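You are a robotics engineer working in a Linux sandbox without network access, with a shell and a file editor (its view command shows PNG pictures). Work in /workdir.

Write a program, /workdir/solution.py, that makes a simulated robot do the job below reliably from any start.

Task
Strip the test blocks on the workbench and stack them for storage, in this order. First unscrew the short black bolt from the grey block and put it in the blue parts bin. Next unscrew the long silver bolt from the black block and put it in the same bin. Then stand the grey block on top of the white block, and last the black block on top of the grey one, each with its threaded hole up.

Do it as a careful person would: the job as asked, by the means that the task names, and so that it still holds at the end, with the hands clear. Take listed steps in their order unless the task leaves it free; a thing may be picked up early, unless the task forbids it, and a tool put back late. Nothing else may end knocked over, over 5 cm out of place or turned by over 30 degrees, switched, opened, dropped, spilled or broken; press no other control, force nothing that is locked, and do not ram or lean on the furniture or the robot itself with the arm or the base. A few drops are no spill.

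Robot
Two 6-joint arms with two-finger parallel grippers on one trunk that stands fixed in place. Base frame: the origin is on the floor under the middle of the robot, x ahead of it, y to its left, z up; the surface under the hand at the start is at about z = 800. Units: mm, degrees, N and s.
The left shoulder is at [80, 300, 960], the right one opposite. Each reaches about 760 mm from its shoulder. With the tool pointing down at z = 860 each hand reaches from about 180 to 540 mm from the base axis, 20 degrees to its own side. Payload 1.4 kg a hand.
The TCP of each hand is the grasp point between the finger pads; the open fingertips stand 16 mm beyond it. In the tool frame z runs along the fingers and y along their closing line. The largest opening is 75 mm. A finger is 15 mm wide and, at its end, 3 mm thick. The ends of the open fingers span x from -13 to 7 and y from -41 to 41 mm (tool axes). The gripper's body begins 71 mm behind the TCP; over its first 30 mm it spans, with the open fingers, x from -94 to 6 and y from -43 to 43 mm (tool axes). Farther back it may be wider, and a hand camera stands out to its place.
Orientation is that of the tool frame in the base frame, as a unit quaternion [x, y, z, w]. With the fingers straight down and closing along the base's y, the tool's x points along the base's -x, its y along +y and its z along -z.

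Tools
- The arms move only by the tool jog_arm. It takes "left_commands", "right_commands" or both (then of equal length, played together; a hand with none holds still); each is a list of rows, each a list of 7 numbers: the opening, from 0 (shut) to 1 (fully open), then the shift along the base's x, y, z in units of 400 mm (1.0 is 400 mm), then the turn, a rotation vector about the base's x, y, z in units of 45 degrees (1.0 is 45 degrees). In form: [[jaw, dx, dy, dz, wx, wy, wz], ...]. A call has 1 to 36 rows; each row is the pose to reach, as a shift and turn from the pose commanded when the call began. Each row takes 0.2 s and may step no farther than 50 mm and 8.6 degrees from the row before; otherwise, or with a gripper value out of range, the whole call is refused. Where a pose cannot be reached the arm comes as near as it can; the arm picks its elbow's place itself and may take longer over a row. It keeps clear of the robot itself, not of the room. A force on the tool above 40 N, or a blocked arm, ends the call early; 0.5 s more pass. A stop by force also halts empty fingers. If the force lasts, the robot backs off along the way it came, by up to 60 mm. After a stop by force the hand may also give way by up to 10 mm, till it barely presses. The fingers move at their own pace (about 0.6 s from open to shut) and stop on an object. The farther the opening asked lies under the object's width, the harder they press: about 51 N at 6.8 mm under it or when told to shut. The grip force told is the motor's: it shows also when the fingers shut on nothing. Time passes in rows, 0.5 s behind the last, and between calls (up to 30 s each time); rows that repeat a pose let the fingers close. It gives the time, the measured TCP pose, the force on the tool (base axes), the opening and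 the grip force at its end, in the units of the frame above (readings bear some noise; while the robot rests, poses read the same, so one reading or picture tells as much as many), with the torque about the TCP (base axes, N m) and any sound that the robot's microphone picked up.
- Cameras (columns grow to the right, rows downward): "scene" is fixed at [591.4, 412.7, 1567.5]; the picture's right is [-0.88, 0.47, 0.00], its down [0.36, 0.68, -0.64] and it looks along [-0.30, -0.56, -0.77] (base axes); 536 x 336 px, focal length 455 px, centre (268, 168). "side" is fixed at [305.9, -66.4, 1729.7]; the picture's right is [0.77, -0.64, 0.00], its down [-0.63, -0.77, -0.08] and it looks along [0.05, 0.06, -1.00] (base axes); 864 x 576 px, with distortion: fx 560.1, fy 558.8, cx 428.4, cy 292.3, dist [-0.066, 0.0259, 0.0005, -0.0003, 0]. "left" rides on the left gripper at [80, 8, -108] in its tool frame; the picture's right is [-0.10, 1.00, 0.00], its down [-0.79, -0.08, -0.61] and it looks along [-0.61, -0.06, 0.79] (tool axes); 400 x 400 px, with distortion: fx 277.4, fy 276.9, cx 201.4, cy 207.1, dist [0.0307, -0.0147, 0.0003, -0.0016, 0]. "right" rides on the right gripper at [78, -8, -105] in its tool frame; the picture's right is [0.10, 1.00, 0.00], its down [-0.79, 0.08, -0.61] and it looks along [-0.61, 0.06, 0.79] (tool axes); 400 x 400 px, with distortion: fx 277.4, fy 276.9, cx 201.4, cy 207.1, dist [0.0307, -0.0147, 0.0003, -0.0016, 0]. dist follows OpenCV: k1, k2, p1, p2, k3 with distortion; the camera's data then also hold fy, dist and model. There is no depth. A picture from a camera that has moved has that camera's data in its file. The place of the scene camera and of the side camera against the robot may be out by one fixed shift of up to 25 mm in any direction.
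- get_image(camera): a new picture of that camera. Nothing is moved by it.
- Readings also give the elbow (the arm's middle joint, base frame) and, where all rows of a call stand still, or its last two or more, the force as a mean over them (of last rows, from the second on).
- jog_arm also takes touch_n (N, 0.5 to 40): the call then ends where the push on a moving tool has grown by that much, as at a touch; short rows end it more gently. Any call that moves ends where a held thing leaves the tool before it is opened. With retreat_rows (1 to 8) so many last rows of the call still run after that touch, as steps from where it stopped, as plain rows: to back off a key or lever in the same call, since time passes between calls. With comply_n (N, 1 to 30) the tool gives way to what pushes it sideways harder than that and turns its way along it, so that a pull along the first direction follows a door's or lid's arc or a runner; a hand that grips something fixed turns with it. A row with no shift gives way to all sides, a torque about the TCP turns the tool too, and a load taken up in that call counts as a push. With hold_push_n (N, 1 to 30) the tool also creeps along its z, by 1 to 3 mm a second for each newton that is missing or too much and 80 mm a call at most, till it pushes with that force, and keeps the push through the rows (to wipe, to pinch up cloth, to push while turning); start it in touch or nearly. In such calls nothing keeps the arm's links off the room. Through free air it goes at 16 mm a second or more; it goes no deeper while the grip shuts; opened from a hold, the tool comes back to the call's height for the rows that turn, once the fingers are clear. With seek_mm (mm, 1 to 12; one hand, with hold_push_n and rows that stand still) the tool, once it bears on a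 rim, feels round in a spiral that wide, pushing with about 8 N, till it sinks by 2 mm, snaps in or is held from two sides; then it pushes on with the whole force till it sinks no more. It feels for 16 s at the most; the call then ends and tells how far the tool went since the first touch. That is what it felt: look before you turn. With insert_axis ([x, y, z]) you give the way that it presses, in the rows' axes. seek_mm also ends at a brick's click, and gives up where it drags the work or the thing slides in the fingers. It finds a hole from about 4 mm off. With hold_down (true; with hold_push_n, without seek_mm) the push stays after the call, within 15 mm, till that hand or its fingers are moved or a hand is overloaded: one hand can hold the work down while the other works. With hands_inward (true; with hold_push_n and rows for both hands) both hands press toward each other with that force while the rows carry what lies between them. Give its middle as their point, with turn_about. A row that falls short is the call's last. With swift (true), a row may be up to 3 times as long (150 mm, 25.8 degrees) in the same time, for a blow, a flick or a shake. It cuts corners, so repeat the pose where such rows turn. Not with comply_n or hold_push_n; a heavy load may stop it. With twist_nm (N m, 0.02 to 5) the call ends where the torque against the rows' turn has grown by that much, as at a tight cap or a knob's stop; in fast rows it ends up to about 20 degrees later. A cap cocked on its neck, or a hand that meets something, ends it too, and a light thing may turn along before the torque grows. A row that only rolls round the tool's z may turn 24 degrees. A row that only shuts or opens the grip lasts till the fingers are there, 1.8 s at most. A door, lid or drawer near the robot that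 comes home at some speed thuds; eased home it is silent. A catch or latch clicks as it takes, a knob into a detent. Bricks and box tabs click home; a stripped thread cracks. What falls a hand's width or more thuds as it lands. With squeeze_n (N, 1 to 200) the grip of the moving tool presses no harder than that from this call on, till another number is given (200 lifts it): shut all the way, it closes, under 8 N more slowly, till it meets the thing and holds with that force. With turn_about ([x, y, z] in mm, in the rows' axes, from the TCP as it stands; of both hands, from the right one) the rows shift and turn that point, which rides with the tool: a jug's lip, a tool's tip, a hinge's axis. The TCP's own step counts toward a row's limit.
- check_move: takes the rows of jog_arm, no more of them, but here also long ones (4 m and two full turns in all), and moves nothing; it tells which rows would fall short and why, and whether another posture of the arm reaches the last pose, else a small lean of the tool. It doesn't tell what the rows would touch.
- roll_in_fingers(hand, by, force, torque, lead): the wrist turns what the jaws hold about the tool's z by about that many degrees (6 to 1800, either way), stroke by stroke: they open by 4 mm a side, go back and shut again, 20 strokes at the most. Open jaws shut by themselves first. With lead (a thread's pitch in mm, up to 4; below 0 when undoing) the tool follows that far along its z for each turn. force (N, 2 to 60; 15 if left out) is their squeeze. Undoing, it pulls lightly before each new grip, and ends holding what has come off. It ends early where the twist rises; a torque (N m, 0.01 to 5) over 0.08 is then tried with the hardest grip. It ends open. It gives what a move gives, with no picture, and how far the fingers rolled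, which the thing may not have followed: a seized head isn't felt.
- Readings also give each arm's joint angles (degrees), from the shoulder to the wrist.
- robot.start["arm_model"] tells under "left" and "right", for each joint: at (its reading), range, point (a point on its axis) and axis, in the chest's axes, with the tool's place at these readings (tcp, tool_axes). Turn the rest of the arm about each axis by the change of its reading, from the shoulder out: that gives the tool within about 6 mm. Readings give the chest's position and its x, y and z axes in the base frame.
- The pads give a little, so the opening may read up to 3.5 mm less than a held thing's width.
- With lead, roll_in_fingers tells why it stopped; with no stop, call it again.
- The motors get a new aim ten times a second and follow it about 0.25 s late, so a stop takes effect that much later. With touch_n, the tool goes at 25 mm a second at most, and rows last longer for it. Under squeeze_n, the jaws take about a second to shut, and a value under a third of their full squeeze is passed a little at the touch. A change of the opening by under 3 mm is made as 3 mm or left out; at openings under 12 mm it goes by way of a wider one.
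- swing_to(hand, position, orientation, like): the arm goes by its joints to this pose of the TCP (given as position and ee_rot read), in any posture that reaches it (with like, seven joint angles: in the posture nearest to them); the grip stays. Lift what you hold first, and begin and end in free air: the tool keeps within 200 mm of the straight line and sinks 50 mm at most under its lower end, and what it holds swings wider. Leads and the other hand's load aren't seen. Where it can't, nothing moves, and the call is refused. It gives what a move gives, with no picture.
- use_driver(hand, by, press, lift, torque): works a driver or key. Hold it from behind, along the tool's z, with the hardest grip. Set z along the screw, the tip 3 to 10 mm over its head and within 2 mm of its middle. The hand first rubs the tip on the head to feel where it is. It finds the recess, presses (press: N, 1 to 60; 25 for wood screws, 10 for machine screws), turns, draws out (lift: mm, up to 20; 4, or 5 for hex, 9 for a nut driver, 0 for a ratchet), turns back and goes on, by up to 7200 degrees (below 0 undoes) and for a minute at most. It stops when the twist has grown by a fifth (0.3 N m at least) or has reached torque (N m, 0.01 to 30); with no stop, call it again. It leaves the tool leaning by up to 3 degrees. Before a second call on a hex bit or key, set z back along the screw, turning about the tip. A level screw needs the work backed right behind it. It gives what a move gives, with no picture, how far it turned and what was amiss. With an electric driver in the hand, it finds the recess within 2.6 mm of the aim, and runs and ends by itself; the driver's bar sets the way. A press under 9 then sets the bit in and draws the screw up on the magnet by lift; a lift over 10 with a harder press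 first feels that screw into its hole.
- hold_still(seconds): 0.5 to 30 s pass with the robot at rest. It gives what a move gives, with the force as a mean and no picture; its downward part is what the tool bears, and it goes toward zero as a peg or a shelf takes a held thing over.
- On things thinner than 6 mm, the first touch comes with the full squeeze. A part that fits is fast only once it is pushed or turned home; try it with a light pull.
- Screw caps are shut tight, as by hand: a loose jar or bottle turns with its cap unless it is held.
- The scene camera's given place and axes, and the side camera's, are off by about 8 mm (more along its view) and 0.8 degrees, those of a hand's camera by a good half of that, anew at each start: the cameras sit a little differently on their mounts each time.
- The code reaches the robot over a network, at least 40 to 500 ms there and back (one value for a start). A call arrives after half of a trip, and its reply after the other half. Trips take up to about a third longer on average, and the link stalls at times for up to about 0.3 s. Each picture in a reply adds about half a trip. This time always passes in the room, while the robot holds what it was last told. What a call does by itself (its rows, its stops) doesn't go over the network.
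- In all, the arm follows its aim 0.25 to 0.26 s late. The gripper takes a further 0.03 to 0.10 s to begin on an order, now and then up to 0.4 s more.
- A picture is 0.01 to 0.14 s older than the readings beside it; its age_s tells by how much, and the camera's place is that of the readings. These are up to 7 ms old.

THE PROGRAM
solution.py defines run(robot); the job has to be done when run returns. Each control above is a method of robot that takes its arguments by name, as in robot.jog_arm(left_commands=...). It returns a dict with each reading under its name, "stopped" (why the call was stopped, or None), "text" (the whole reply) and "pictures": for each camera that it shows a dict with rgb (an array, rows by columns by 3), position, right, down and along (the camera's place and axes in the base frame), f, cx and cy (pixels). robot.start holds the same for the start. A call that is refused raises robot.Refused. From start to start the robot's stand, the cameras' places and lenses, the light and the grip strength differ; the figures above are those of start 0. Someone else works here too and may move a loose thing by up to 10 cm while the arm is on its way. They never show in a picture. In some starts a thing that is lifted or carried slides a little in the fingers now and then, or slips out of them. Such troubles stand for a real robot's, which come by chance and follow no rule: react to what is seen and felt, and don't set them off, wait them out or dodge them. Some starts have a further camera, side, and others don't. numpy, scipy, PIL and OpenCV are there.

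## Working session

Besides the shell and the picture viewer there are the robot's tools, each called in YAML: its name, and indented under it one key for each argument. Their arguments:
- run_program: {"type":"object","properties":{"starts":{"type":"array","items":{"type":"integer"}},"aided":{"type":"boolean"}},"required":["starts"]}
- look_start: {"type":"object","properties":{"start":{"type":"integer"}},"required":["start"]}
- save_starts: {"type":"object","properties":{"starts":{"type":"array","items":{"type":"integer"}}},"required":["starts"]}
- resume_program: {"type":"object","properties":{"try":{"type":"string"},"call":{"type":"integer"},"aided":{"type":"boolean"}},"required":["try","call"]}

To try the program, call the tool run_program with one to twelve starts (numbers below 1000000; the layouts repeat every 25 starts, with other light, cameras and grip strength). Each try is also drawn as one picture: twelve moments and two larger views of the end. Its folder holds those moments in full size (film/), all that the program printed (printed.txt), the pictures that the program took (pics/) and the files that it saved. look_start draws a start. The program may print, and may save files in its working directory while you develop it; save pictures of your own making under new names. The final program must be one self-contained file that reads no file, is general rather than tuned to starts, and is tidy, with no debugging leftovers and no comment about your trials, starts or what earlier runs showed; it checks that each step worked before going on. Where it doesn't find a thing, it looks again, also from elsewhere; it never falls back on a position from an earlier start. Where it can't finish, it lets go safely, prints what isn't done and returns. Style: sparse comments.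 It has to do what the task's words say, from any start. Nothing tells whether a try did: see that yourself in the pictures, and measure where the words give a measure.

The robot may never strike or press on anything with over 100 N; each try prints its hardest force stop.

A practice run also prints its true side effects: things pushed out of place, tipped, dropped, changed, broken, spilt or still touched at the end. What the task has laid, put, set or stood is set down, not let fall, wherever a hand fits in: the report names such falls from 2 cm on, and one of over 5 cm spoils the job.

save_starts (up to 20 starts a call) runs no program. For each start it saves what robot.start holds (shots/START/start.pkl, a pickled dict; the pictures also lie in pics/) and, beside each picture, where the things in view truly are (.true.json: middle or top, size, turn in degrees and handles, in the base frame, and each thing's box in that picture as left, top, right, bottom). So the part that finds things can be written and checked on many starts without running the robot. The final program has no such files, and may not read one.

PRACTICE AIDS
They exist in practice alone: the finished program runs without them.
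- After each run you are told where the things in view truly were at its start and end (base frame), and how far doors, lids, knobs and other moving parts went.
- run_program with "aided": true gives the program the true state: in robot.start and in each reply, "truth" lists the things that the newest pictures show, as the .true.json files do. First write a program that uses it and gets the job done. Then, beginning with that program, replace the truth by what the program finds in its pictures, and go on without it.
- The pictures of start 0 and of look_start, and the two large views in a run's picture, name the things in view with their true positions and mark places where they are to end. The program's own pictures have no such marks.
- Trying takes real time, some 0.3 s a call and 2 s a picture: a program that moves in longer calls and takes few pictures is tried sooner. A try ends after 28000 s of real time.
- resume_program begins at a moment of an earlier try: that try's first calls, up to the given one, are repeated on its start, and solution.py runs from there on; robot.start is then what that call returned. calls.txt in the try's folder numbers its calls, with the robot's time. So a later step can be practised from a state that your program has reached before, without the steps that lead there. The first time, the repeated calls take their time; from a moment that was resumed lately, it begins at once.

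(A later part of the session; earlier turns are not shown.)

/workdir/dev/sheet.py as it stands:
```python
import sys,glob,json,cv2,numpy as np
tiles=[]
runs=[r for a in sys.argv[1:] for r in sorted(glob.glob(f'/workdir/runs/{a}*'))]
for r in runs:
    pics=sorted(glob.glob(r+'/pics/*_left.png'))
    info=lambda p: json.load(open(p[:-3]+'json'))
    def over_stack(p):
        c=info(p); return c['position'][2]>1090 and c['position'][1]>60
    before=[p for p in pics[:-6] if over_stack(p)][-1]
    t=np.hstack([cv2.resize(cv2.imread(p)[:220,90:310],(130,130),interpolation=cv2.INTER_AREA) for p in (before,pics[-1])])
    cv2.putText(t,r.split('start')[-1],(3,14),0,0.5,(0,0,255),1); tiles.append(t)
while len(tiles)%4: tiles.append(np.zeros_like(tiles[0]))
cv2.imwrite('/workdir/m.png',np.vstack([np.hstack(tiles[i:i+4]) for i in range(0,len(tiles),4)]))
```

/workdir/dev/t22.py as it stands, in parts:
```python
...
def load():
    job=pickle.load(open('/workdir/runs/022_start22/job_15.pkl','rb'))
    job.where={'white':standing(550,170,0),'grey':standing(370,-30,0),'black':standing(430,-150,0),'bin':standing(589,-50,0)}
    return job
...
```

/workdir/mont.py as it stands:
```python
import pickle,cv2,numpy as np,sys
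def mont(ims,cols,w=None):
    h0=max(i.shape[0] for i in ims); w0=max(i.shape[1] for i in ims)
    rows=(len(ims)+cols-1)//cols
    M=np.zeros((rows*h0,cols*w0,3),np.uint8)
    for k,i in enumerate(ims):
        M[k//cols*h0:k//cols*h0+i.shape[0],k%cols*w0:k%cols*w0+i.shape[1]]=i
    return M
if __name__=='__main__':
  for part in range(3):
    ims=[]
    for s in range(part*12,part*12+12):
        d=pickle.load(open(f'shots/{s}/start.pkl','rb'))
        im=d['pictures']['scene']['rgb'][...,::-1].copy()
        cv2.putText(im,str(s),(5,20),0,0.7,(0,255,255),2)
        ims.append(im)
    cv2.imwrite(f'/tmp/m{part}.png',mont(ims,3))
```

```bash
cd /workdir && sed -n 1060,1110p solution.py; sed -n 1322,1480p solution.py; sed -n 1592,1674p solution.py
```

```text
            before = self.where[name]
            view = self.look_at(hand, middle(before) + 12 * UP, distance)
            seen = self.spot(view, name)
            if seen:
                self.update(name, seen.T)
                if norm(middle(seen.T) - middle(before)) < 50:
                    self.glance(view, name)
                    self.rough.discard(name)
                    return seen.T
        raise Trouble(f"cannot find the {name} block")

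    def glance(self, view, chief):
        """Bring up to date the things that are next to the chief one in this view or have been moved."""
        sightings = {"bin": sight_bin(view, self.where["bin"])}
        for name in ORDER:
            in_view = view.sample(view.free, view.project(top_corners(self.where[name]))).all()
            if name != chief and name not in self.stack[:-1] and in_view:
                sightings[name] = self.spot(view, name)
        for name, seen in sightings.items():
            if seen and seen.shown > 0.75 and seen.score > 0.65:
                if gap(seen.T, self.where[chief]) < 150 or gap(seen.T, self.where[name]) > 40:
                    self.update(name, seen.T)

    def confirm(self, view, name, seen, expected, least=0.35):
        """Accept a block's fit at its expected place, unless it is poor or the block shows better elsewhere."""
        other = self.spot(view, name, [140]) if seen.score < 0.55 else None
        if other and other.score > seen.score + 0.08:
            seen = other
            if norm(middle(seen.T) - middle(expected)) > 28 or angle(seen.T[:3, 0], expected[:3, 0]) > 20:
                self.update(name, seen.T)
                raise Trouble(f"the {name} block has been moved")
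        if seen.score < least or seen.shown < 0.2:
            raise Trouble(f"the {name} block is not where it was")
        self.update(name, seen.T)
        return seen.T

    def track(self, view, name, T, level=None, loose=(2.0, 8.0, 20.0), least=0.35):
        """Follow a block from one picture to the next."""
        seen = track_block(view, T, T if level is None else level, loose)
        return self.confirm(view, name, seen, T, least)


class Job(Scene):
    def __init__(self, robot):
        super().__init__(robot)
        self.binned = {}  # where each bolt shows in the bin
        self.placed = 1  # how many blocks of the stack are known to be well set
        self.dead_ends = []  # where a bolt seemed to lie but none could be taken
        self.undone, self.upset = [], False
        self.stack_at = None
        self.refuge = None  # where a block that hangs over the stack can be lowered instead
    # Bolts

    def screwing_margin(self, hand, T, name):
        p = apply(T, [*HOLE, BLOCK[2] + BOLTS[name][1] + 30])
        if norm(p[:2] - hand.chain.points[0][:2]) < 240:
            return -90.0
        return min(hand.margin(tool_at(p, hand.heading(p) + turn, 0)) for turn in (-STROKE / 2, 0, STROKE / 2))

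    def bin_spots(self):
        """Places on the bin's floor, each after a liking that keeps a bolt off one that lies there already."""
        taken = [points[:, :2] for points in self.binned.values() if len(points)]
        for y, x in itertools.product((0, 16, -16) if taken else (0,), (20, 0, -20)):
            room = min([16] + [np.percentile(np.linalg.norm(p - [x + 3, y], axis=1), 3) for p in taken])
            yield 1.5 * (room - 16) - 0.05 * abs(x - 10) - 0.1 * abs(y), x, y

    def plan_drop(self, hand, reach):
        """The best (score, tool pose in the bin's frame) to lay down a bolt that sticks out by reach."""
        B, boxes, cloud, best = self.where["bin"], self.boxes(), gripper_cloud(25), None
        options = itertools.product(self.bin_spots(), range(-60, 61, 15), range(10, 61, 10), (0, 12, 24))
        for (liking, x, y), heading, tilt, lift in options:
            local = backed(tool_at([x, y, BIN_FLOOR + 2 + lift], heading, tilt), reach)
            liking += 0.1 * min(tilt, 40) - 0.6 * lift
            if best and liking + 31 < best[0]:
                continue
            way = [self.way_in(B @ local, d) for d in (0, 20, 40, 70)]
            margin = min(hand.margin(way[0]) - 7, hand.margin(way[-1]) - 2)
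            if margin >= 0:
                room = min(clearance(apply(T, cloud), boxes) for T in way) - 4
                score = liking + 0.6 * min(margin, 25) + 2 * min(room, 8)
                if room >= 0 and (best is None or score > best[0]):
                    best = score, local, lift
        return best

    @staticmethod
    def way_in(G, distance):
        return shifted(backed(G, distance), [0, 0, distance / 2])

    def strip(self, name):
        drops = [(drop[0], hand) for hand in self.hands if (drop := self.plan_drop(hand, BOLTS[name][0]))]
        if not drops:
            raise Trouble("the bin is out of reach")
        hand = max(drops, key=lambda d: d[0] + 10 * (self.screwing_margin(d[1], self.where[name], name) > 7))[1]
        if self.screwing_margin(hand, self.where[name], name) > 4:
            T = self.locate(hand, name)
            if self.screwing_margin(hand, self.where[name], name) > 7:
                return self.unscrew(hand, name, T)
        places = (P for P in self.free_places(name) if self.screwing_margin(hand, P, name) > 14)
        if not self.relay(name, places):
            raise Trouble(f"the {name} block cannot be brought within reach")

    def bite(self, name):
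        """How far the fingertips reach below the top of the bolt's head."""
        return min(16.0, self.heads[name] - 8)

    def over_bolt(self, hand, T, name, axis, above=0.0):
        """The pose at which a stroke begins."""
        p = apply(T, [*HOLE, BLOCK[2] + self.heads[name]])
        R = leaning(axis) @ tool_at(p, hand.heading(p) - STROKE / 2, 0)[:3, :3]
        return pose(R, p + axis * (16 - self.bite(name) + above))

    @staticmethod
    def fit_turned(view, starts, axis, loose):
        """Refit a block that may have turned about its bolt."""
        fit = lambda T: track_block(view, T, pose(leaning(axis), T[:3, 3]), loose)
        seen = max(map(fit, starts), key=lambda s: s.score)
        if seen.score > 0.6:
            return seen
        turns = [T @ MOUTH @ standing(0, 0, a, 0) @ inv(MOUTH) for T in starts for a in range(0, 360, 10)]
        best = max((fit_block(view, T, T, (9, 6, 4, 2.5), loose) for T in turns), key=lambda s: s.score)
        return max(seen, fit(best.T), key=lambda s: s.score)

    def follow_turn(self, view, name, T, axis):
        """Follow the block between strokes; what it has turned along, its bolt has not come out."""
        seen = self.fit_turned(view, [T], axis, (2.0, 5.0, 90.0))
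        if gap(seen.T @ MOUTH, T @ MOUTH) > 22:
            raise Trouble(f"the {name} block has been moved")
        now = self.confirm(view, name, seen, seen.T)
        self.heads[name] -= PITCH * (wrap(yaw_of(now) - yaw_of(T) - 60) + 60) / 360
        return now

    @staticmethod
    def stroke(hand, turn, shift, press=0.0, rows=22):
        """Roll the tool to the left by turn while it swings aside by shift."""
        A = hand.pose
        path, side = [A], shift - A[:3, 2] * (shift @ A[:3, 2])
        for t in np.arange(1, rows + 1) / rows:
            R = rot(-turn * t * A[:3, 2])
            along = t * (shift - side) + A[:3, 2] * press * min(1, 10 * (1 - t))
            path.append(pose(R @ A[:3, :3], A[:3, 3] + (side - R @ side) / 2 + along))
        hand.play(A, path)

    def unscrew(self, hand, name, T):
        hand.jaw = 34.0
        axis, misses = UP, 0
        self.go(hand, self.over_bolt(hand, T, name, axis, 45))
        for above in (22, 0):
            T = self.track(hand.look(), name, T, standing(0, 0, 0), (3.0, 10.0, 90.0))
            axis = (axis + T[:3, 2]) / norm(axis + T[:3, 2])
            hand.move(self.over_bolt(hand, T, name, axis, above))
        foot = lambda T: (T @ MOUTH)[:3, 3] * [1, 1, 0]
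        anchor, due, bias, nearly_out = foot(T), None, np.zeros(3), False
        for _ in range(45):
            for _ in range(3):
                view = hand.look()
                T = self.follow_turn(view, name, T, axis)
                if due is not None:  # a grip beside the bolt's axis makes the block creep
                    bias, due = limited(bias + 0.3 * limited(due - foot(T), 6.0), 3.5), None
                axis = (3 * axis + T[:3, 2]) / norm(3 * axis + T[:3, 2])
                G = shifted(self.over_bolt(hand, T, name, axis), bias - 1.5 * misses * axis)
                hand.settle(G, 1.8, 2)
                if norm((G - view.tool)[:3, 3]) < 7:
                    break
            if self.screwing_margin(hand, self.where[name], name) < 0:
                raise Trouble(f"the {name} block has crept out of reach")
            hand.grip(0, squeeze_n=20)
            if not 8 < hand.opening < 14.5:
                hand.grip(34.0)
                misses += 1
                if misses < 4:
                    continue
                if self.heads[name] - BOLTS[name][1] > THREAD:
                    del self.heads[name]
                raise Trouble(f"the fingers find no bolt in the {name} block")
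            misses, gripped = 0, hand.pose
            shift = limited(anchor - foot(T), 9.0)
            due = foot(T) + 0.3 * shift
            self.stroke(hand, STROKE, shift + axis * PITCH / 2, PRESS)
            self.heads[name] += PITCH * STROKE / 360
            nearly_out = nearly_out or self.heads[name] - BOLTS[name][1] > THREAD
            if nearly_out and self.comes_free(hand, name, T, gripped, axis):
                return
            hand.jaw = 34.0
            self.stroke(hand, -STROKE, -shift)
        raise Trouble(f"the bolt of the {name} block does not come out")

    def comes_free(self, hand, name, T, gripped, axis):
        """Pull the gripped bolt up a little and see whether the block stays behind."""
        B, loose = hand.pose, (4.0, 8.0, 90.0)
        view = hand.look()
        T = self.fit_turned(view, [shifted(T, (B - gripped)[:3, 3] * [1, 1, 0])], axis, loose).T
        depth = (inv(view.tool) @ T @ MOUTH)[2, 3]
        for lift in (8, 20):
            hand.move(shifted(B, lift * axis), 4.0, 2.0, 2)
            view = hand.look()
            rise = view.tool[:3, 3] - B[:3, 3]
            seen = self.fit_turned(view, [T, shifted(T, rise)], T[:3, 2], loose)
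            parted = (inv(view.tool) @ seen.T @ MOUTH)[2, 3] - depth
            if hand.opening < 3:
                raise Trouble("the bolt slipped out of the fingers")
            if seen.score < 0.42 or not 0.6 * (rise @ axis) < parted < 1.3 * (rise @ axis) + 2:
                hand.move(B, 4.0, 1.5, 3)
                return False
        reach = BOLTS[name][0] + 16 - self.bite(name)
        del self.heads[name]
        hand.take(np.linspace([0, 0, 10], [0, 0, reach], 6))
        hand.grip(0, squeeze_n=200)
        return True

    def see_bin(self, view):
    # The whole job

    def recover(self):
        """Get the hands free and clear after a mishap, and take stock."""
        for hand in self.hands:
            if hand.holds and hand.opening < 20:
                hand.line(shifted(hand.pose, [0, 0, 30]))
                return self.find_bin(hand)
            self.empty(hand)
        self.survey(self.stack_at)
        self.placed = min(self.placed, len(self.stack))

    def empty(self, hand):
        if hand.holds:
            if self.refuge is not None:
                hand.line(shifted(hand.pose, [0, 0, 12]))
                hand.line(pose(hand.pose[:3, :3], [*self.refuge[:2, 3], hand.pose[2, 3]]), 15)
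            hand.lower(250, 7.0)
        if hand.pose[2, 3] < 1030:
            hand.release(FULL if hand.opening > 40 else max(hand.opening, 22.0))
            hand.line(backed(hand.pose, 50), 15)
            hand.line(shifted(hand.pose, [0, 0, 40]))
        hand.load, hand.jaw, self.refuge = None, FULL, None

    def unstack(self):
        """Take off a block that has come to lie on the stack without being set there."""
        if not self.relay(self.stack[-1], self.free_places(self.stack[-1])):
            self.placed = len(self.stack)

    def next_step(self):
        """What is to be done next, in words and as a function."""
        busy = [hand for hand in self.hands if hand.holds]
        if len(self.stack) > self.placed:
            return f"setting the {self.stack[-1]} block squarely on the stack", self.unstack
        for name in ORDER:
            if not upright(self.where[name]) and not busy:
                return f"standing up the {name} block", lambda: self.stand_up(name)
        for name in BOLTS:
            if name in self.heads:
                return f"unscrewing the bolt of the {name} block", lambda: self.strip(name)
            if name not in self.binned:
                step = (lambda: self.put_in_bin(busy[0], name)) if busy else (lambda: self.fetch_bolt(name))
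                return f"putting the bolt of the {name} block in the bin", step
        for name in ORDER:
            if name not in self.stack:
                return f"stacking the {name} block", lambda: self.stack_block(name)
        return None, None

    def work(self):
        doing, troubles = "finding the blocks and the bin", 0
        for _ in range(60):
            try:
                if self.upset:
                    self.recover()
                elif not self.where:
                    self.calibrate()
                    self.survey()
                self.upset = False
                doing, step = self.next_step()
                if step is None:
                    return
                step()
            except MISHAPS as why:
                print(f"Trouble while {doing}: {why}")
                self.upset, troubles = True, troubles + 1
                if troubles == 12:
                    break
        self.undone.append(f"{doing}, and all that comes after it")

    def finish(self):
        for hand in self.hands:
            for step in (self.empty, self.park) if self.upset else (self.park,):
                try:
                    step(hand)
                except MISHAPS as why:
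                    print(f"Trouble while clearing the {hand.name} hand: {why}")


def run(robot):
    job = Job(robot)
    job.work()
    job.finish()
    print("Not done: " + "; ".join(job.undone) if job.undone else "Done.")
```

```bash
cd /workdir && cat > /tmp/mm.py <<'E'
import cv2,sys,numpy as np
sys.path.insert(0,'/workdir')
from mont import mont
def sheet(run,names,out):
    ims=[]
    for n in names:
        im=cv2.imread(f'/workdir/runs/{run}/pics/{n}.png')
        im=cv2.resize(im,(400,400)) if im.shape[:2]!=(400,400) else im
        cv2.putText(im,n,(5,20),0,0.7,(0,0,255),2); ims.append(im)
    cv2.imwrite(out,mont(ims,4))
sheet('042_start973005',['236_right','242_right','248_right','253_right','259_right','265_right','271_right','288_right'],'/workdir/m.png')
sheet('042_start975007',['143_right','150_right','156_right','162_right','168_right','174_right','180_right','198_right'],'/workdir/m2.png')
E
python /tmp/mm.py; python - <<'E'
import json
for n in ['253','259','265','271']:
    d=json.load(open(f'/workdir/runs/042_start973005/pics/{n}_right.json')); print(n,d.get('position'),d.get('along'))
E
```

```text
253 [391.1, -86.0, 1002.4] [0.2449, -0.6526, -0.717]
259 [389.7, -86.6, 1003.3] [0.2563, -0.6392, -0.725]
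265 [460.8, -238.2, 1027.6] [-0.235, 0.4804, -0.845]
271 [487.6, -188.5, 1015.7] [-0.5118, 0.2142, -0.832]
```

View /workdir/m.png

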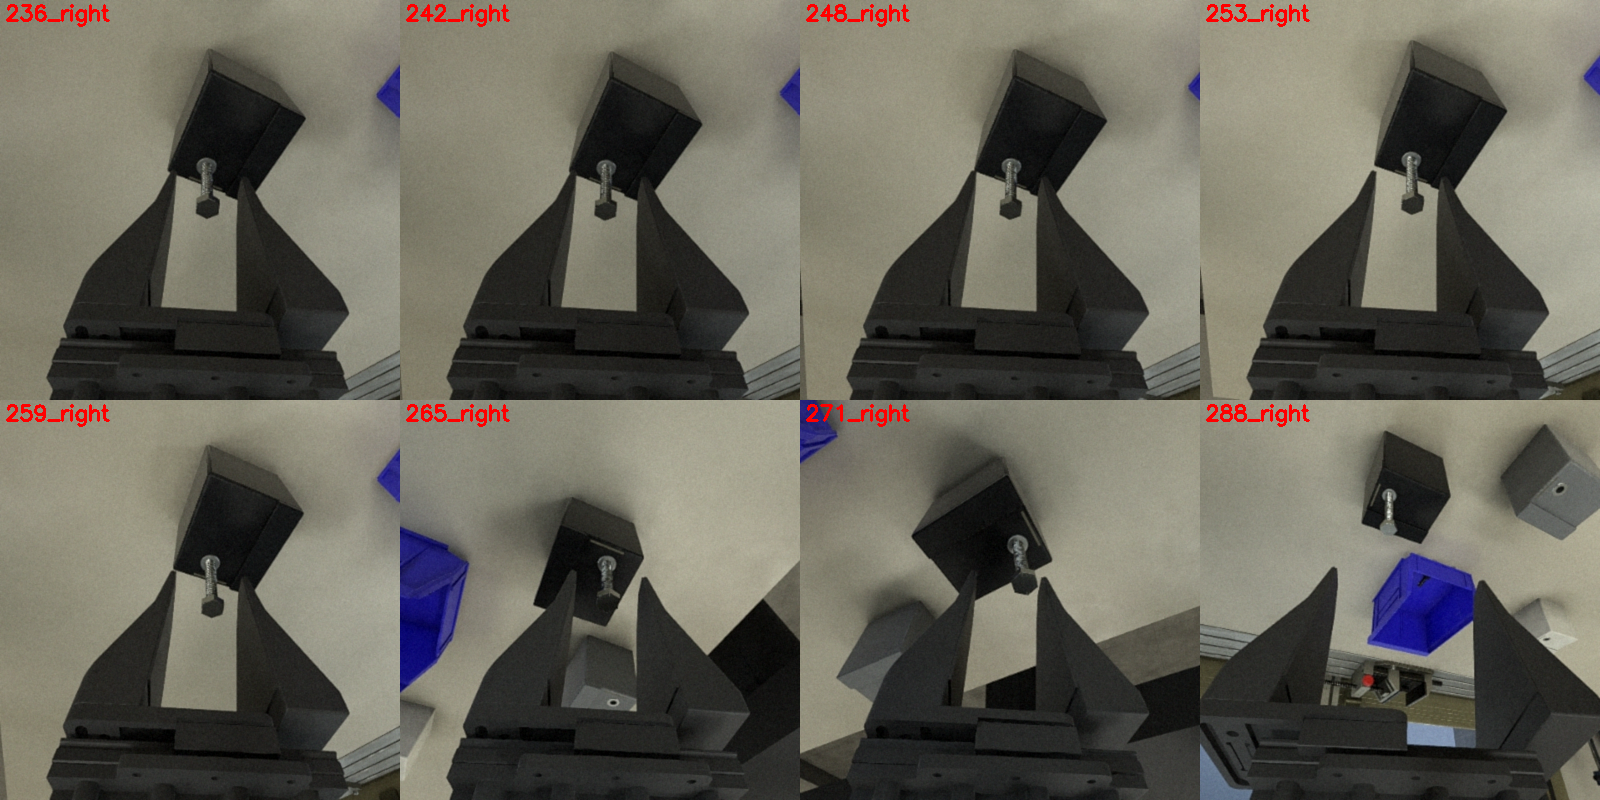

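View /workdir/m2.png

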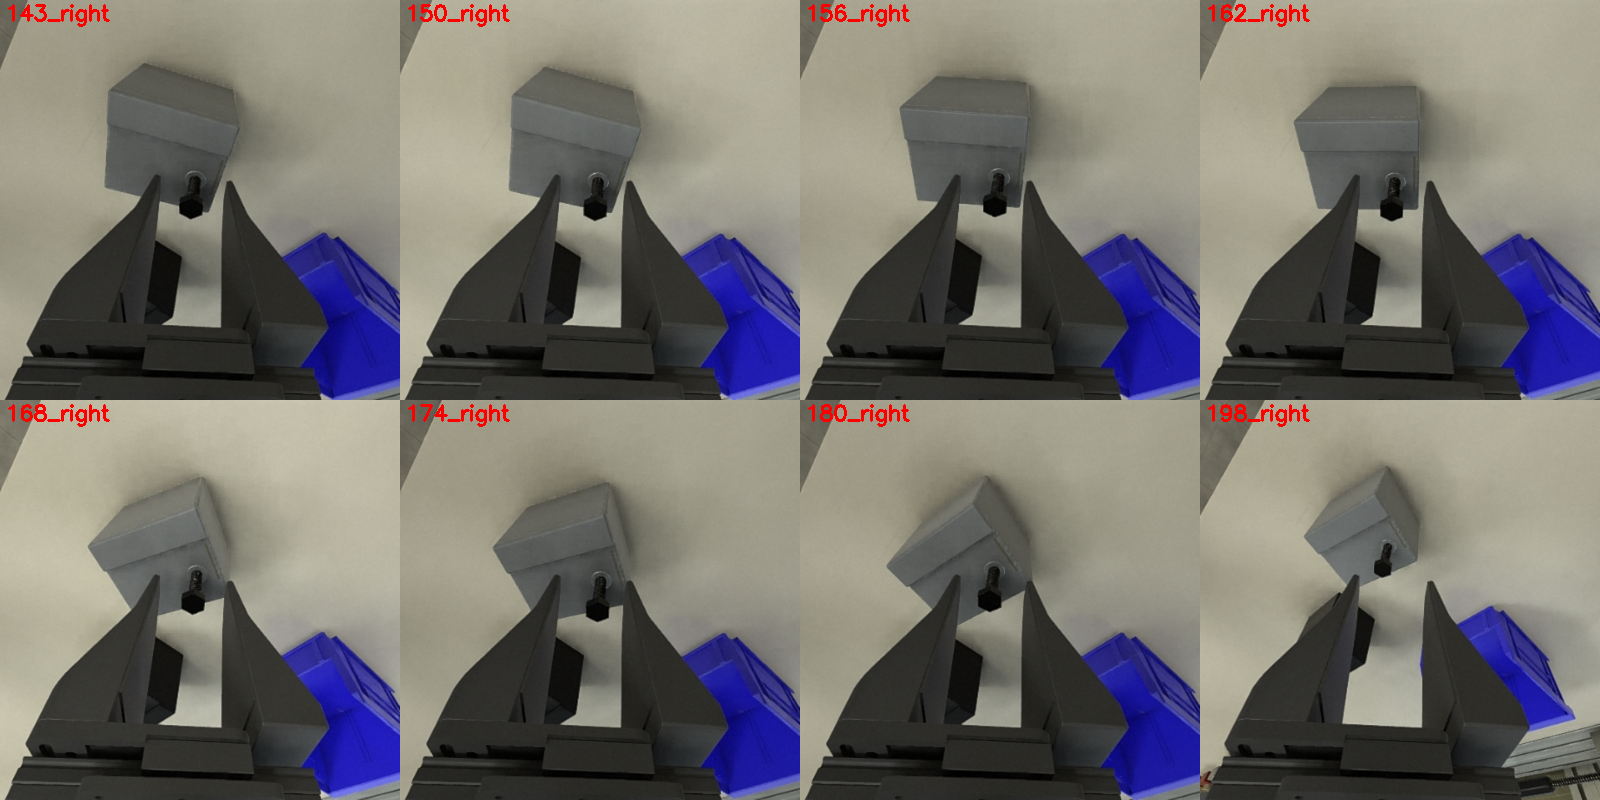

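run_program:
  starts: [982016,983017,984018,985019,986020,987021,988022,989023,990024,991003,992004,993009]
  aided: false

```text
start 982016: the program ran to its end; ended at 815 s after 401 calls; force stops 0; side effects: none; picture: runs/043_start982016/film.png
truly, at the start (base frame, mm): test block middle [430.0, 0.0, 834.0], turned -90.0 degrees; short bolt middle [422.0, -18.0, 870.0], turned -90.0 degrees; parts bin middle [589.0, -100.0, 838.0], turned -90.0 degrees; test block middle [430.0, -200.0, 834.0], turned -90.0 degrees; long bolt middle [422.0, -218.0, 880.0], turned -90.0 degrees; test block middle [550.0, 120.0, 834.0], turned -90.0 degrees; dowel pin middle [572.0, -679.0, 831.0], turned -90.0 degrees; dowel pin middle [572.0, -707.0, 831.0], turned -90.0 degrees
truly, at the end (base frame, mm): test block middle [553.0, 120.0, 901.0], turned -2.0 degrees; short bolt middle [574.0, -103.0, 808.0], turned 89.0 degrees; parts bin middle [590.0, -100.0, 838.0], turned -90.0 degrees; test block middle [551.0, 117.0, 967.0], turned -93.0 degrees; long bolt middle [595.0, -83.0, 807.0], turned 154.0 degrees; test block middle [550.0, 120.0, 834.0], turned -90.0 degrees
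truly, parts that move: vise release button slides from 0 (shut) to 6 (open) mm: -0 at the start, -0 to -0 on the way, -0 at the end; vise handle turns from 0 (shut) to 360 (open) degrees: 0 at the start, 0 to 0 on the way, 0 at the end; vise jaw slides from 0 (shut) to 97 (open) mm: 61.6 at the start, 61.6 to 61.6 on the way, 61.6 at the end
Done.

start 983017: the program ran to its end; ended at 789 s after 392 calls; force stops 0; side effects: none; picture: runs/043_start983017/film.png
truly, at the start (base frame, mm): test block middle [430.0, 50.0, 834.0], turned -90.0 degrees; short bolt middle [422.0, 32.0, 870.0], turned -90.0 degrees; parts bin middle [589.0, -50.0, 838.0], turned -90.0 degrees; test block middle [430.0, -150.0, 834.0], turned -90.0 degrees; long bolt middle [422.0, -168.0, 880.0], turned -90.0 degrees; test block middle [550.0, 170.0, 834.0], turned -90.0 degrees
truly, at the end (base frame, mm): test block middle [551.0, 170.0, 901.0], turned 0.0 degrees; short bolt middle [567.0, -50.0, 808.0], turned -169.0 degrees; parts bin middle [591.0, -49.0, 838.0], turned -90.0 degrees; test block middle [545.0, 169.0, 967.0], turned -93.0 degrees; long bolt middle [572.0, -62.0, 807.0], turned 89.0 degrees; test block middle [550.0, 170.0, 834.0], turned -90.0 degrees; dowel pin middle [572.0, -629.0, 831.0], turned -90.0 degrees; dowel pin middle [572.0, -657.0, 831.0], turned -90.0 degrees
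truly, parts that move: vise release button slides from 0 (shut) to 6 (open) mm: -0 at the start, -0 to -0 on the way, -0 at the end; vise handle turns from 0 (shut) to 360 (open) degrees: 0 at the start, 0 to 0 on the way, 0 at the end; vise jaw slides from 0 (shut) to 97 (open) mm: 61.6 at the start, 61.6 to 61.6 on the way, 61.6 at the end
Done.

start 984018: the program ran to its end; ended at 848 s after 457 calls; force stops 0; side effects: none; picture: runs/043_start984018/film.png
truly, at the start (base frame, mm): test block middle [430.0, 50.0, 834.0], turned -90.0 degrees; short bolt middle [422.0, 32.0, 870.0], turned -90.0 degrees; parts bin middle [589.0, -50.0, 838.0], turned -90.0 degrees; test block middle [430.0, -150.0, 834.0], turned -90.0 degrees; long bolt middle [422.0, -168.0, 880.0], turned -90.0 degrees; test block middle [550.0, 170.0, 834.0], turned -90.0 degrees; dowel pin middle [572.0, -629.0, 831.0], turned -90.0 degrees; dowel pin middle [572.0, -657.0, 831.0], turned -90.0 degrees; dowel pin middle [572.0, -685.0, 831.0], turned -90.0 degrees; pin rack middle [572.0, -685.0, 811.0], turned -90.0 degrees
truly, at the end (base frame, mm): test block middle [551.0, 170.0, 900.0], turned 90.0 degrees; short bolt middle [558.0, -48.0, 808.0], turned 108.0 degrees; parts bin middle [593.0, -48.0, 838.0], turned -90.0 degrees; test block middle [547.0, 169.0, 967.0], turned -88.0 degrees; long bolt middle [577.0, -56.0, 807.0], turned -83.0 degrees; test block middle [550.0, 170.0, 834.0], turned -90.0 degrees; dowel pin middle [572.0, -629.0, 831.0], turned -90.0 degrees; dowel pin middle [572.0, -657.0, 831.0], turned -90.0 degrees
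truly, parts that move: vise release button slides from 0 (shut) to 6 (open) mm: -0 at the start, -0 to -0 on the way, -0 at the end; vise jaw slides from 0 (shut) to 97 (open) mm: 61.6 at the start, 61.6 to 61.6 on the way, 61.6 at the end; vise handle turns from 0 (shut) to 360 (open) degrees: 0 at the start, 0 to 0 on the way, 0 at the end
Done.

start 985019: the program ran to its end; ended at 848 s after 445 calls; force stops 0; side effects: none; picture: runs/043_start985019/film.png
truly, at the start (base frame, mm): test block middle [430.0, 50.0, 834.0], turned -90.0 degrees; short bolt middle [422.0, 32.0, 870.0], turned -90.0 degrees; parts bin middle [589.0, -50.0, 838.0], turned -90.0 degrees; test block middle [430.0, -150.0, 834.0], turned -90.0 degrees; long bolt middle [422.0, -168.0, 880.0], turned -90.0 degrees; test block middle [550.0, 170.0, 834.0], turned -90.0 degrees; dowel pin middle [572.0, -629.0, 831.0], turned -90.0 degrees; pin rack middle [572.0, -685.0, 811.0], turned -90.0 degrees
truly, at the end (base frame, mm): test block middle [559.0, 168.0, 901.0], turned -1.0 degrees; short bolt middle [564.0, -65.0, 808.0], turned 35.0 degrees; parts bin middle [591.0, -49.0, 838.0], turned -90.0 degrees; test block middle [554.0, 167.0, 968.0], turned -92.0 degrees; long bolt middle [572.0, -35.0, 807.0], turned -137.0 degrees; test block middle [550.0, 170.0, 834.0], turned -90.0 degrees; dowel pin middle [572.0, -629.0, 831.0], turned -90.0 degrees; dowel pin middle [572.0, -657.0, 831.0], turned -90.0 degrees
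truly, parts that move: vise release button slides from 0 (shut) to 6 (open) mm: -0 at the start, -0 to -0 on the way, -0 at the end; vise handle turns from 0 (shut) to 360 (open) degrees: 0 at the start, 0 to 0 on the way, 0 at the end; vise jaw slides from 0 (shut) to 97 (open) mm: 61.6 at the start, 61.6 to 61.6 on the way, 61.6 at the end
Trouble while stacking the grey block: the block has slid in the fingers
Done.

start 986020: the program ran to its end; ended at 833 s after 467 calls; force stops 0; side effects: none; picture: runs/043_start986020/film.png
truly, at the start (base frame, mm): test block middle [430.0, 50.0, 834.0], turned -90.0 degrees; short bolt middle [422.0, 32.0, 870.0], turned -90.0 degrees; parts bin middle [589.0, -50.0, 838.0], turned -90.0 degrees; test block middle [430.0, -150.0, 834.0], turned -90.0 degrees; long bolt middle [422.0, -168.0, 880.0], turned -90.0 degrees; test block middle [550.0, 170.0, 834.0], turned -90.0 degrees
truly, at the end (base frame, mm): test block middle [553.0, 170.0, 901.0], turned -1.0 degrees; short bolt middle [579.0, -49.0, 808.0], turned -176.0 degrees; parts bin middle [594.0, -48.0, 838.0], turned -90.0 degrees; test block middle [549.0, 168.0, 967.0], turned -91.0 degrees; long bolt middle [572.0, -34.0, 807.0], turned -75.0 degrees; test block middle [550.0, 170.0, 834.0], turned -90.0 degrees; dowel pin middle [572.0, -629.0, 831.0], turned -90.0 degrees; dowel pin middle [572.0, -657.0, 831.0], turned -90.0 degrees
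truly, parts that move: vise release button slides from 0 (shut) to 6 (open) mm: -0 at the start, -0 to -0 on the way, -0 at the end; vise handle turns from 0 (shut) to 360 (open) degrees: 0 at the start, 0 to 0 on the way, 0 at the end; vise jaw slides from 0 (shut) to 97 (open) mm: 61.6 at the start, 61.6 to 61.6 on the way, 61.6 at the end
Trouble while stacking the grey block: the block has slid in the fingers
Done.

start 987021: the program ran to its end; ended at 865 s after 440 calls; force stops 0; side effects: none; picture: runs/043_start987021/film.png
truly, at the start (base frame, mm): test block middle [430.0, 50.0, 834.0], turned -90.0 degrees; short bolt middle [422.0, 32.0, 870.0], turned -90.0 degrees; parts bin middle [589.0, -50.0, 838.0], turned -90.0 degrees; test block middle [430.0, -150.0, 834.0], turned -90.0 degrees; long bolt middle [422.0, -168.0, 880.0], turned -90.0 degrees; test block middle [550.0, 170.0, 834.0], turned -90.0 degrees; dowel pin middle [572.0, -629.0, 831.0], turned -90.0 degrees; pin rack middle [572.0, -685.0, 811.0], turned -90.0 degrees
truly, at the end (base frame, mm): test block middle [553.0, 169.0, 901.0], turned 0.0 degrees; short bolt middle [570.0, -48.0, 807.0], turned -173.0 degrees; parts bin middle [592.0, -49.0, 838.0], turned -90.0 degrees; test block middle [551.0, 166.0, 967.0], turned -89.0 degrees; long bolt middle [557.0, -52.0, 818.0], turned 51.0 degrees; test block middle [550.0, 170.0, 834.0], turned -90.0 degrees; dowel pin middle [572.0, -629.0, 831.0], turned -90.0 degrees; dowel pin middle [572.0, -657.0, 831.0], turned -90.0 degrees
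truly, parts that move: vise release button slides from 0 (shut) to 6 (open) mm: -0 at the start, -0 to -0 on the way, -0 at the end; vise handle turns from 0 (shut) to 360 (open) degrees: 0 at the start, 0 to 0 on the way, 0 at the end; vise jaw slides from 0 (shut) to 97 (open) mm: 61.6 at the start, 61.6 to 61.6 on the way, 61.6 at the end
Trouble while stacking the black block: the block has slid in the fingers
Done.

start 988022: the program ran to its end; ended at 753 s after 405 calls; force stops 0; side effects: none; picture: runs/043_start988022/film.png
truly, at the start (base frame, mm): test block middle [430.0, 50.0, 834.0], turned -90.0 degrees; short bolt middle [422.0, 32.0, 870.0], turned -90.0 degrees; parts bin middle [589.0, -50.0, 838.0], turned -90.0 degrees; test block middle [430.0, -150.0, 834.0], turned -90.0 degrees; long bolt middle [422.0, -168.0, 880.0], turned -90.0 degrees; test block middle [550.0, 170.0, 834.0], turned -90.0 degrees; dowel pin middle [572.0, -629.0, 831.0], turned -90.0 degrees; dowel pin middle [572.0, -657.0, 831.0], turned -90.0 degrees; dowel pin middle [572.0, -685.0, 831.0], turned -90.0 degrees; pin rack middle [572.0, -685.0, 811.0], turned -90.0 degrees
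truly, at the end (base frame, mm): test block middle [554.0, 169.0, 901.0], turned 0.0 degrees; short bolt middle [568.0, -47.0, 808.0], turned -173.0 degrees; parts bin middle [594.0, -48.0, 838.0], turned -90.0 degrees; test block middle [548.0, 168.0, 967.0], turned 0.0 degrees; long bolt middle [597.0, -27.0, 807.0], turned 56.0 degrees; test block middle [550.0, 170.0, 834.0], turned -90.0 degrees; dowel pin middle [572.0, -629.0, 831.0], turned -90.0 degrees; dowel pin middle [572.0, -657.0, 831.0], turned -90.0 degrees
truly, parts that move: vise release button slides from 0 (shut) to 6 (open) mm: -0 at the start, -0 to -0 on the way, -0 at the end; vise handle turns from 0 (shut) to 360 (open) degrees: 0 at the start, 0 to 0 on the way, 0 at the end; vise jaw slides from 0 (shut) to 97 (open) mm: 61.6 at the start, 61.6 to 61.6 on the way, 61.6 at the end
Done.

start 989023: the program ran to its end; ended at 769 s after 387 calls; force stops 0; side effects: none; picture: runs/043_start989023/film.png
truly, at the start (base frame, mm): test block middle [430.0, 50.0, 834.0], turned -90.0 degrees; short bolt middle [422.0, 32.0, 870.0], turned -90.0 degrees; parts bin middle [589.0, -50.0, 838.0], turned -90.0 degrees; test block middle [430.0, -150.0, 834.0], turned -90.0 degrees; long bolt middle [422.0, -168.0, 880.0], turned -90.0 degrees; test block middle [550.0, 170.0, 834.0], turned -90.0 degrees; pin rack middle [572.0, -685.0, 811.0], turned -90.0 degrees
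truly, at the end (base frame, mm): test block middle [552.0, 172.0, 901.0], turned 1.0 degrees; short bolt middle [576.0, -52.0, 808.0], turned -151.0 degrees; parts bin middle [593.0, -49.0, 838.0], turned -90.0 degrees; test block middle [549.0, 170.0, 967.0], turned -91.0 degrees; long bolt middle [582.0, -37.0, 807.0], turned 108.0 degrees; test block middle [550.0, 170.0, 834.0], turned -90.0 degrees; dowel pin middle [572.0, -629.0, 831.0], turned -90.0 degrees; dowel pin middle [572.0, -657.0, 831.0], turned -90.0 degrees
truly, parts that move: vise release button slides from 0 (shut) to 6 (open) mm: -0 at the start, -0 to -0 on the way, -0 at the end; vise handle turns from 0 (shut) to 360 (open) degrees: 0 at the start, 0 to 0 on the way, 0 at the end; vise jaw slides from 0 (shut) to 97 (open) mm: 61.6 at the start, 61.6 to 61.6 on the way, 61.6 at the end
Done.

start 990024: the program ran to its end; ended at 847 s after 416 calls; force stops 0; side effects: none; picture: runs/043_start990024/film.png
truly, at the start (base frame, mm): test block middle [430.0, 50.0, 834.0], turned -90.0 degrees; short bolt middle [422.0, 32.0, 870.0], turned -90.0 degrees; parts bin middle [589.0, -50.0, 838.0], turned -90.0 degrees; test block middle [430.0, -150.0, 834.0], turned -90.0 degrees; long bolt middle [422.0, -168.0, 880.0], turned -90.0 degrees; test block middle [550.0, 170.0, 834.0], turned -90.0 degrees
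truly, at the end (base frame, mm): test block middle [553.0, 169.0, 901.0], turned 0.0 degrees; short bolt middle [568.0, -57.0, 808.0], turned 84.0 degrees; parts bin middle [591.0, -52.0, 838.0], turned -89.0 degrees; test block middle [554.0, 166.0, 967.0], turned -1.0 degrees; long bolt middle [589.0, -53.0, 807.0], turned -142.0 degrees; test block middle [550.0, 170.0, 834.0], turned -90.0 degrees; dowel pin middle [572.0, -629.0, 831.0], turned -90.0 degrees; dowel pin middle [572.0, -657.0, 831.0], turned -90.0 degrees
truly, parts that move: vise release button slides from 0 (shut) to 6 (open) mm: -0 at the start, -0 to -0 on the way, -0 at the end; vise handle turns from 0 (shut) to 360 (open) degrees: 0 at the start, 0 to 0 on the way, 0 at the end; vise jaw slides from 0 (shut) to 97 (open) mm: 61.6 at the start, 61.6 to 61.6 on the way, 61.6 at the end
Done.

start 991003: the program ran to its end; ended at 809 s after 435 calls; force stops 0; side effects: none; picture: runs/043_start991003/film.png
truly, at the start (base frame, mm): test block middle [380.0, 0.0, 834.0], turned -90.0 degrees; short bolt middle [372.0, -18.0, 870.0], turned -90.0 degrees; parts bin middle [539.0, -100.0, 838.0], turned -90.0 degrees; test block middle [380.0, -200.0, 834.0], turned -90.0 degrees; long bolt middle [372.0, -218.0, 880.0], turned -90.0 degrees; test block middle [500.0, 120.0, 834.0], turned -90.0 degrees; dowel pin middle [522.0, -679.0, 831.0], turned -90.0 degrees; dowel pin middle [522.0, -707.0, 831.0], turned -90.0 degrees
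truly, at the end (base frame, mm): test block middle [504.0, 118.0, 901.0], turned 0.0 degrees; short bolt middle [518.0, -107.0, 808.0], turned -84.0 degrees; parts bin middle [541.0, -100.0, 838.0], turned -90.0 degrees; test block middle [502.0, 114.0, 967.0], turned 1.0 degrees; long bolt middle [548.0, -74.0, 807.0], turned 60.0 degrees; test block middle [500.0, 120.0, 834.0], turned -90.0 degrees; dowel pin middle [522.0, -679.0, 831.0], turned -90.0 degrees; dowel pin middle [522.0, -707.0, 831.0], turned -90.0 degrees
truly, parts that move: vise release button slides from 0 (shut) to 6 (open) mm: -0 at the start, -0 to -0 on the way, -0 at the end; vise handle turns from 0 (shut) to 360 (open) degrees: 0 at the start, 0 to 0 on the way, 0 at the end; vise jaw slides from 0 (shut) to 97 (open) mm: 61.6 at the start, 61.6 to 61.6 on the way, 61.6 at the end
Trouble while unscrewing the bolt of the grey block: the grey block has crept out of reach
Done.

start 992004: the program ran to its end; ended at 791 s after 393 calls; force stops 0; side effects: none; picture: runs/043_start992004/film.png
truly, at the start (base frame, mm): test block middle [430.0, 0.0, 834.0], turned -90.0 degrees; short bolt middle [422.0, -18.0, 870.0], turned -90.0 degrees; parts bin middle [589.0, -100.0, 838.0], turned -90.0 degrees; test block middle [430.0, -200.0, 834.0], turned -90.0 degrees; long bolt middle [422.0, -218.0, 880.0], turned -90.0 degrees; test block middle [550.0, 120.0, 834.0], turned -90.0 degrees; dowel pin middle [572.0, -679.0, 831.0], turned -90.0 degrees; dowel pin middle [572.0, -707.0, 831.0], turned -90.0 degrees
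truly, at the end (base frame, mm): test block middle [553.0, 119.0, 901.0], turned 1.0 degrees; short bolt middle [600.0, -100.0, 808.0], turned -166.0 degrees; parts bin middle [594.0, -99.0, 838.0], turned -90.0 degrees; test block middle [552.0, 115.0, 967.0], turned -93.0 degrees; long bolt middle [578.0, -90.0, 807.0], turned 113.0 degrees; test block middle [550.0, 120.0, 834.0], turned -90.0 degrees
truly, parts that move: bench scale tare button slides from 0 (shut) to 2 (open) mm: -0 at the start, -0 to -0 on the way, -0 at the end; vise release button slides from 0 (shut) to 6 (open) mm: -0 at the start, -0 to -0 on the way, -0 at the end; vise handle turns from 0 (shut) to 360 (open) degrees: 0 at the start, 0 to 0 on the way, 0 at the end; vise jaw slides from 0 (shut) to 97 (open) mm: 61.6 at the start, 61.6 to 61.6 on the way, 61.6 at the end
Done.

start 993009: the program ran to its end; ended at 776 s after 372 calls; force stops 0; side effects: none; picture: runs/043_start993009/film.png
truly, at the start (base frame, mm): test block middle [380.0, 0.0, 834.0], turned -90.0 degrees; short bolt middle [372.0, -18.0, 870.0], turned -90.0 degrees; parts bin middle [539.0, -100.0, 838.0], turned -90.0 degrees; test block middle [380.0, -200.0, 834.0], turned -90.0 degrees; long bolt middle [372.0, -218.0, 880.0], turned -90.0 degrees; test block middle [500.0, 120.0, 834.0], turned -90.0 degrees; dowel pin middle [522.0, -679.0, 831.0], turned -90.0 degrees
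truly, at the end (base frame, mm): test block middle [502.0, 121.0, 901.0], turned 0.0 degrees; short bolt middle [530.0, -102.0, 808.0], turned 98.0 degrees; parts bin middle [542.0, -99.0, 838.0], turned -90.0 degrees; test block middle [501.0, 116.0, 967.0], turned 0.0 degrees; long bolt middle [543.0, -91.0, 807.0], turned -15.0 degrees; test block middle [500.0, 120.0, 834.0], turned -90.0 degrees; dowel pin middle [522.0, -679.0, 831.0], turned -90.0 degrees; dowel pin middle [522.0, -707.0, 831.0], turned -90.0 degrees
truly, parts that move: vise release button slides from 0 (shut) to 6 (open) mm: -0 at the start, -0 to -0 on the way, -0 at the end; vise handle turns from 0 (shut) to 360 (open) degrees: 0 at the start, 0 to 0 on the way, 0 at the end; vise jaw slides from 0 (shut) to 97 (open) mm: 61.6 at the start, 61.6 to 61.6 on the way, 61.6 at the end
Done.
```

```bash
cd /workdir && python dev/sheet.py 043 && cmp solution.py dev/final_v4.py && cmp solution.py runs/043_start982016/solution.py && echo same; ls runs/043_start987021/film runs/043_start987021/pics | grep png | tr '\n' ' '
```

```text
same
00_0s.png 01_49s.png 02_70s.png 03_109s.png 04_144s.png 05_209s.png 06_270s.png 07_377s.png 08_469s.png 09_643s.png 10_752s.png 11_865s.png 000_left.png 000_right.png 000_scene.png 000_side.png 004_left.png 007_right.png 010_left.png 014_right.png 017_side.png 018_scene.png 021_left.png 023_left.png 027_left.png 036_left.png 046_left.png 048_left.png 066_right.png 069_right.png 073_right.png 079_right.png 087_right.png 093_right.png 100_right.png 107_right.png 113_right.png 120_right.png 126_right.png 132_right.png 138_right.png 144_right.png 151_right.png 157_right.png 164_right.png 169_right.png 176_right.png 182_right.png 186_right.png 190_right.png 194_right.png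 197_right.png 213_right.png 215_right.png 217_right.png 220_right.png 226_right.png 232_right.png 238_right.png 244_right.png 250_right.png 256_right.png 262_right.png 268_right.png 273_right.png 279_right.png 285_right.png 290_right.png 296_right.png 302_right.png 307_right.png 313_right.png 318_right.png 322_right.png 324_right.png 328_right.png 332_right.png 349_right.png 353_left.png 355_left.png 357_left.png 360_left.png 366_left.png 374_left.png 376_left.png 379_left.png 382_left.png 387_left.png 399_left.png 401_left.png 403_left.png 405_left.png 408_left.png 415_left.png 424_left.png 426_left.png 434_left.png 437_right.png 440_left.png 442_side.png 443_scene.png 445_left.png 447_left.png 449_left.png 454_left.png 460_left.png 466_left.png 468_left.png 471_left.png 473_left.png 477_left.png 488_left.png 
```

View /workdir/m.png

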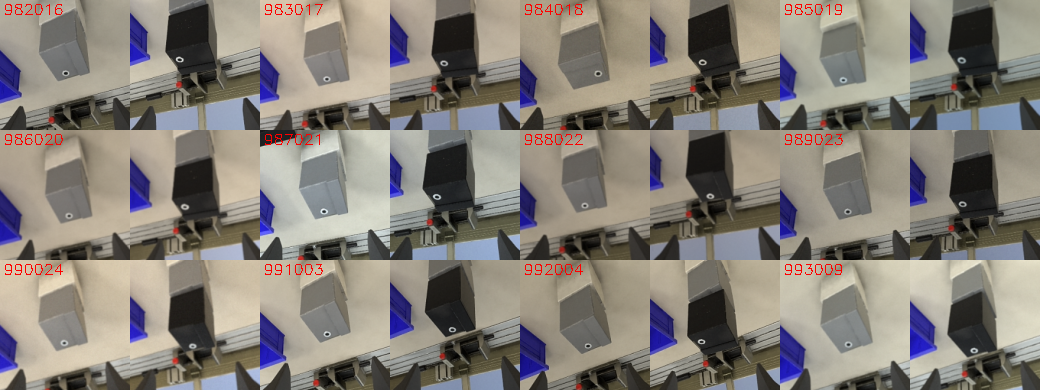

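View /workdir/runs/043_start987021/film.png

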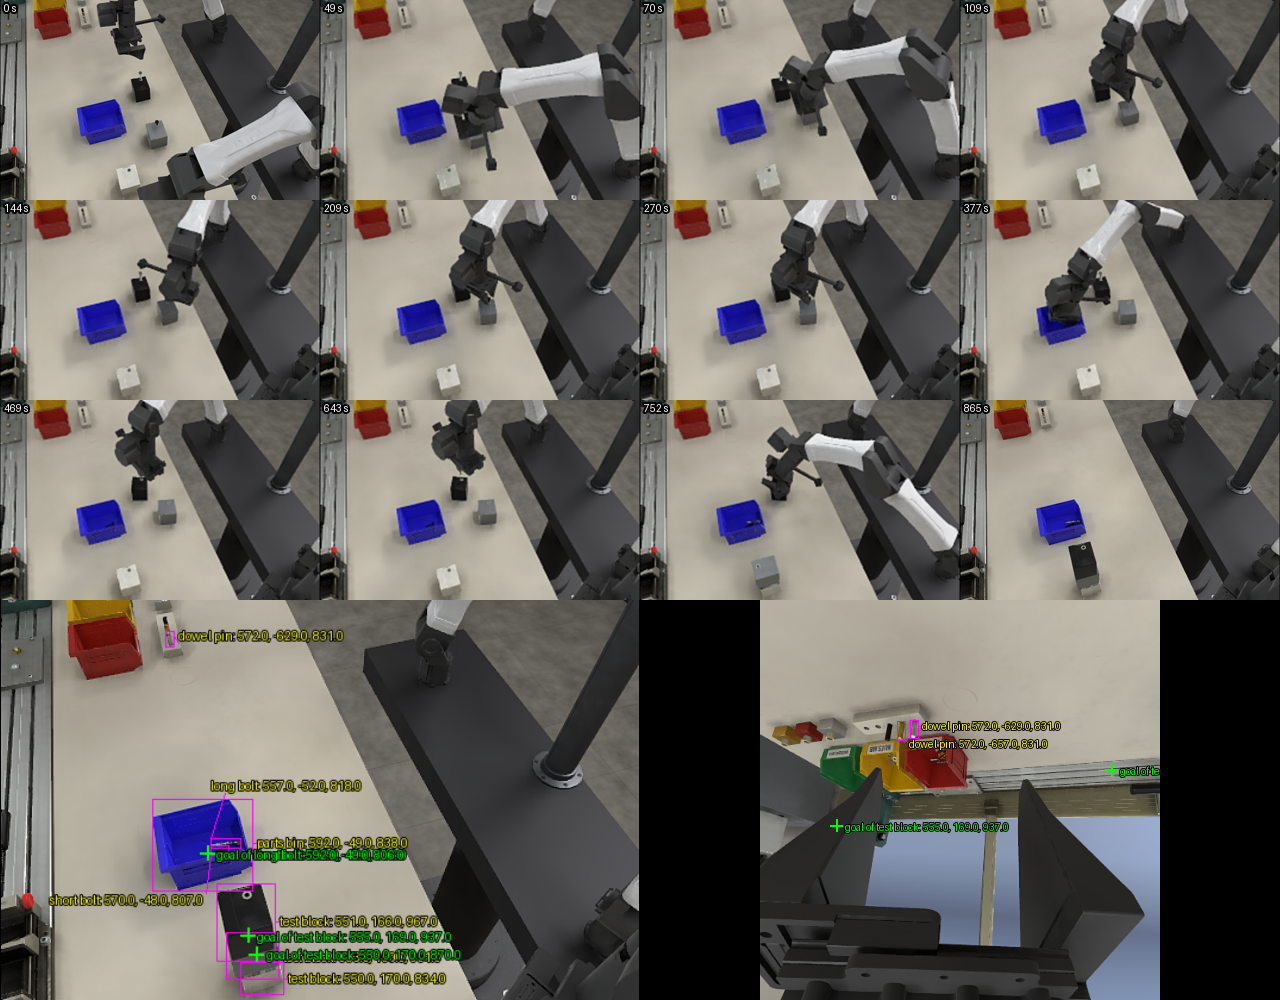

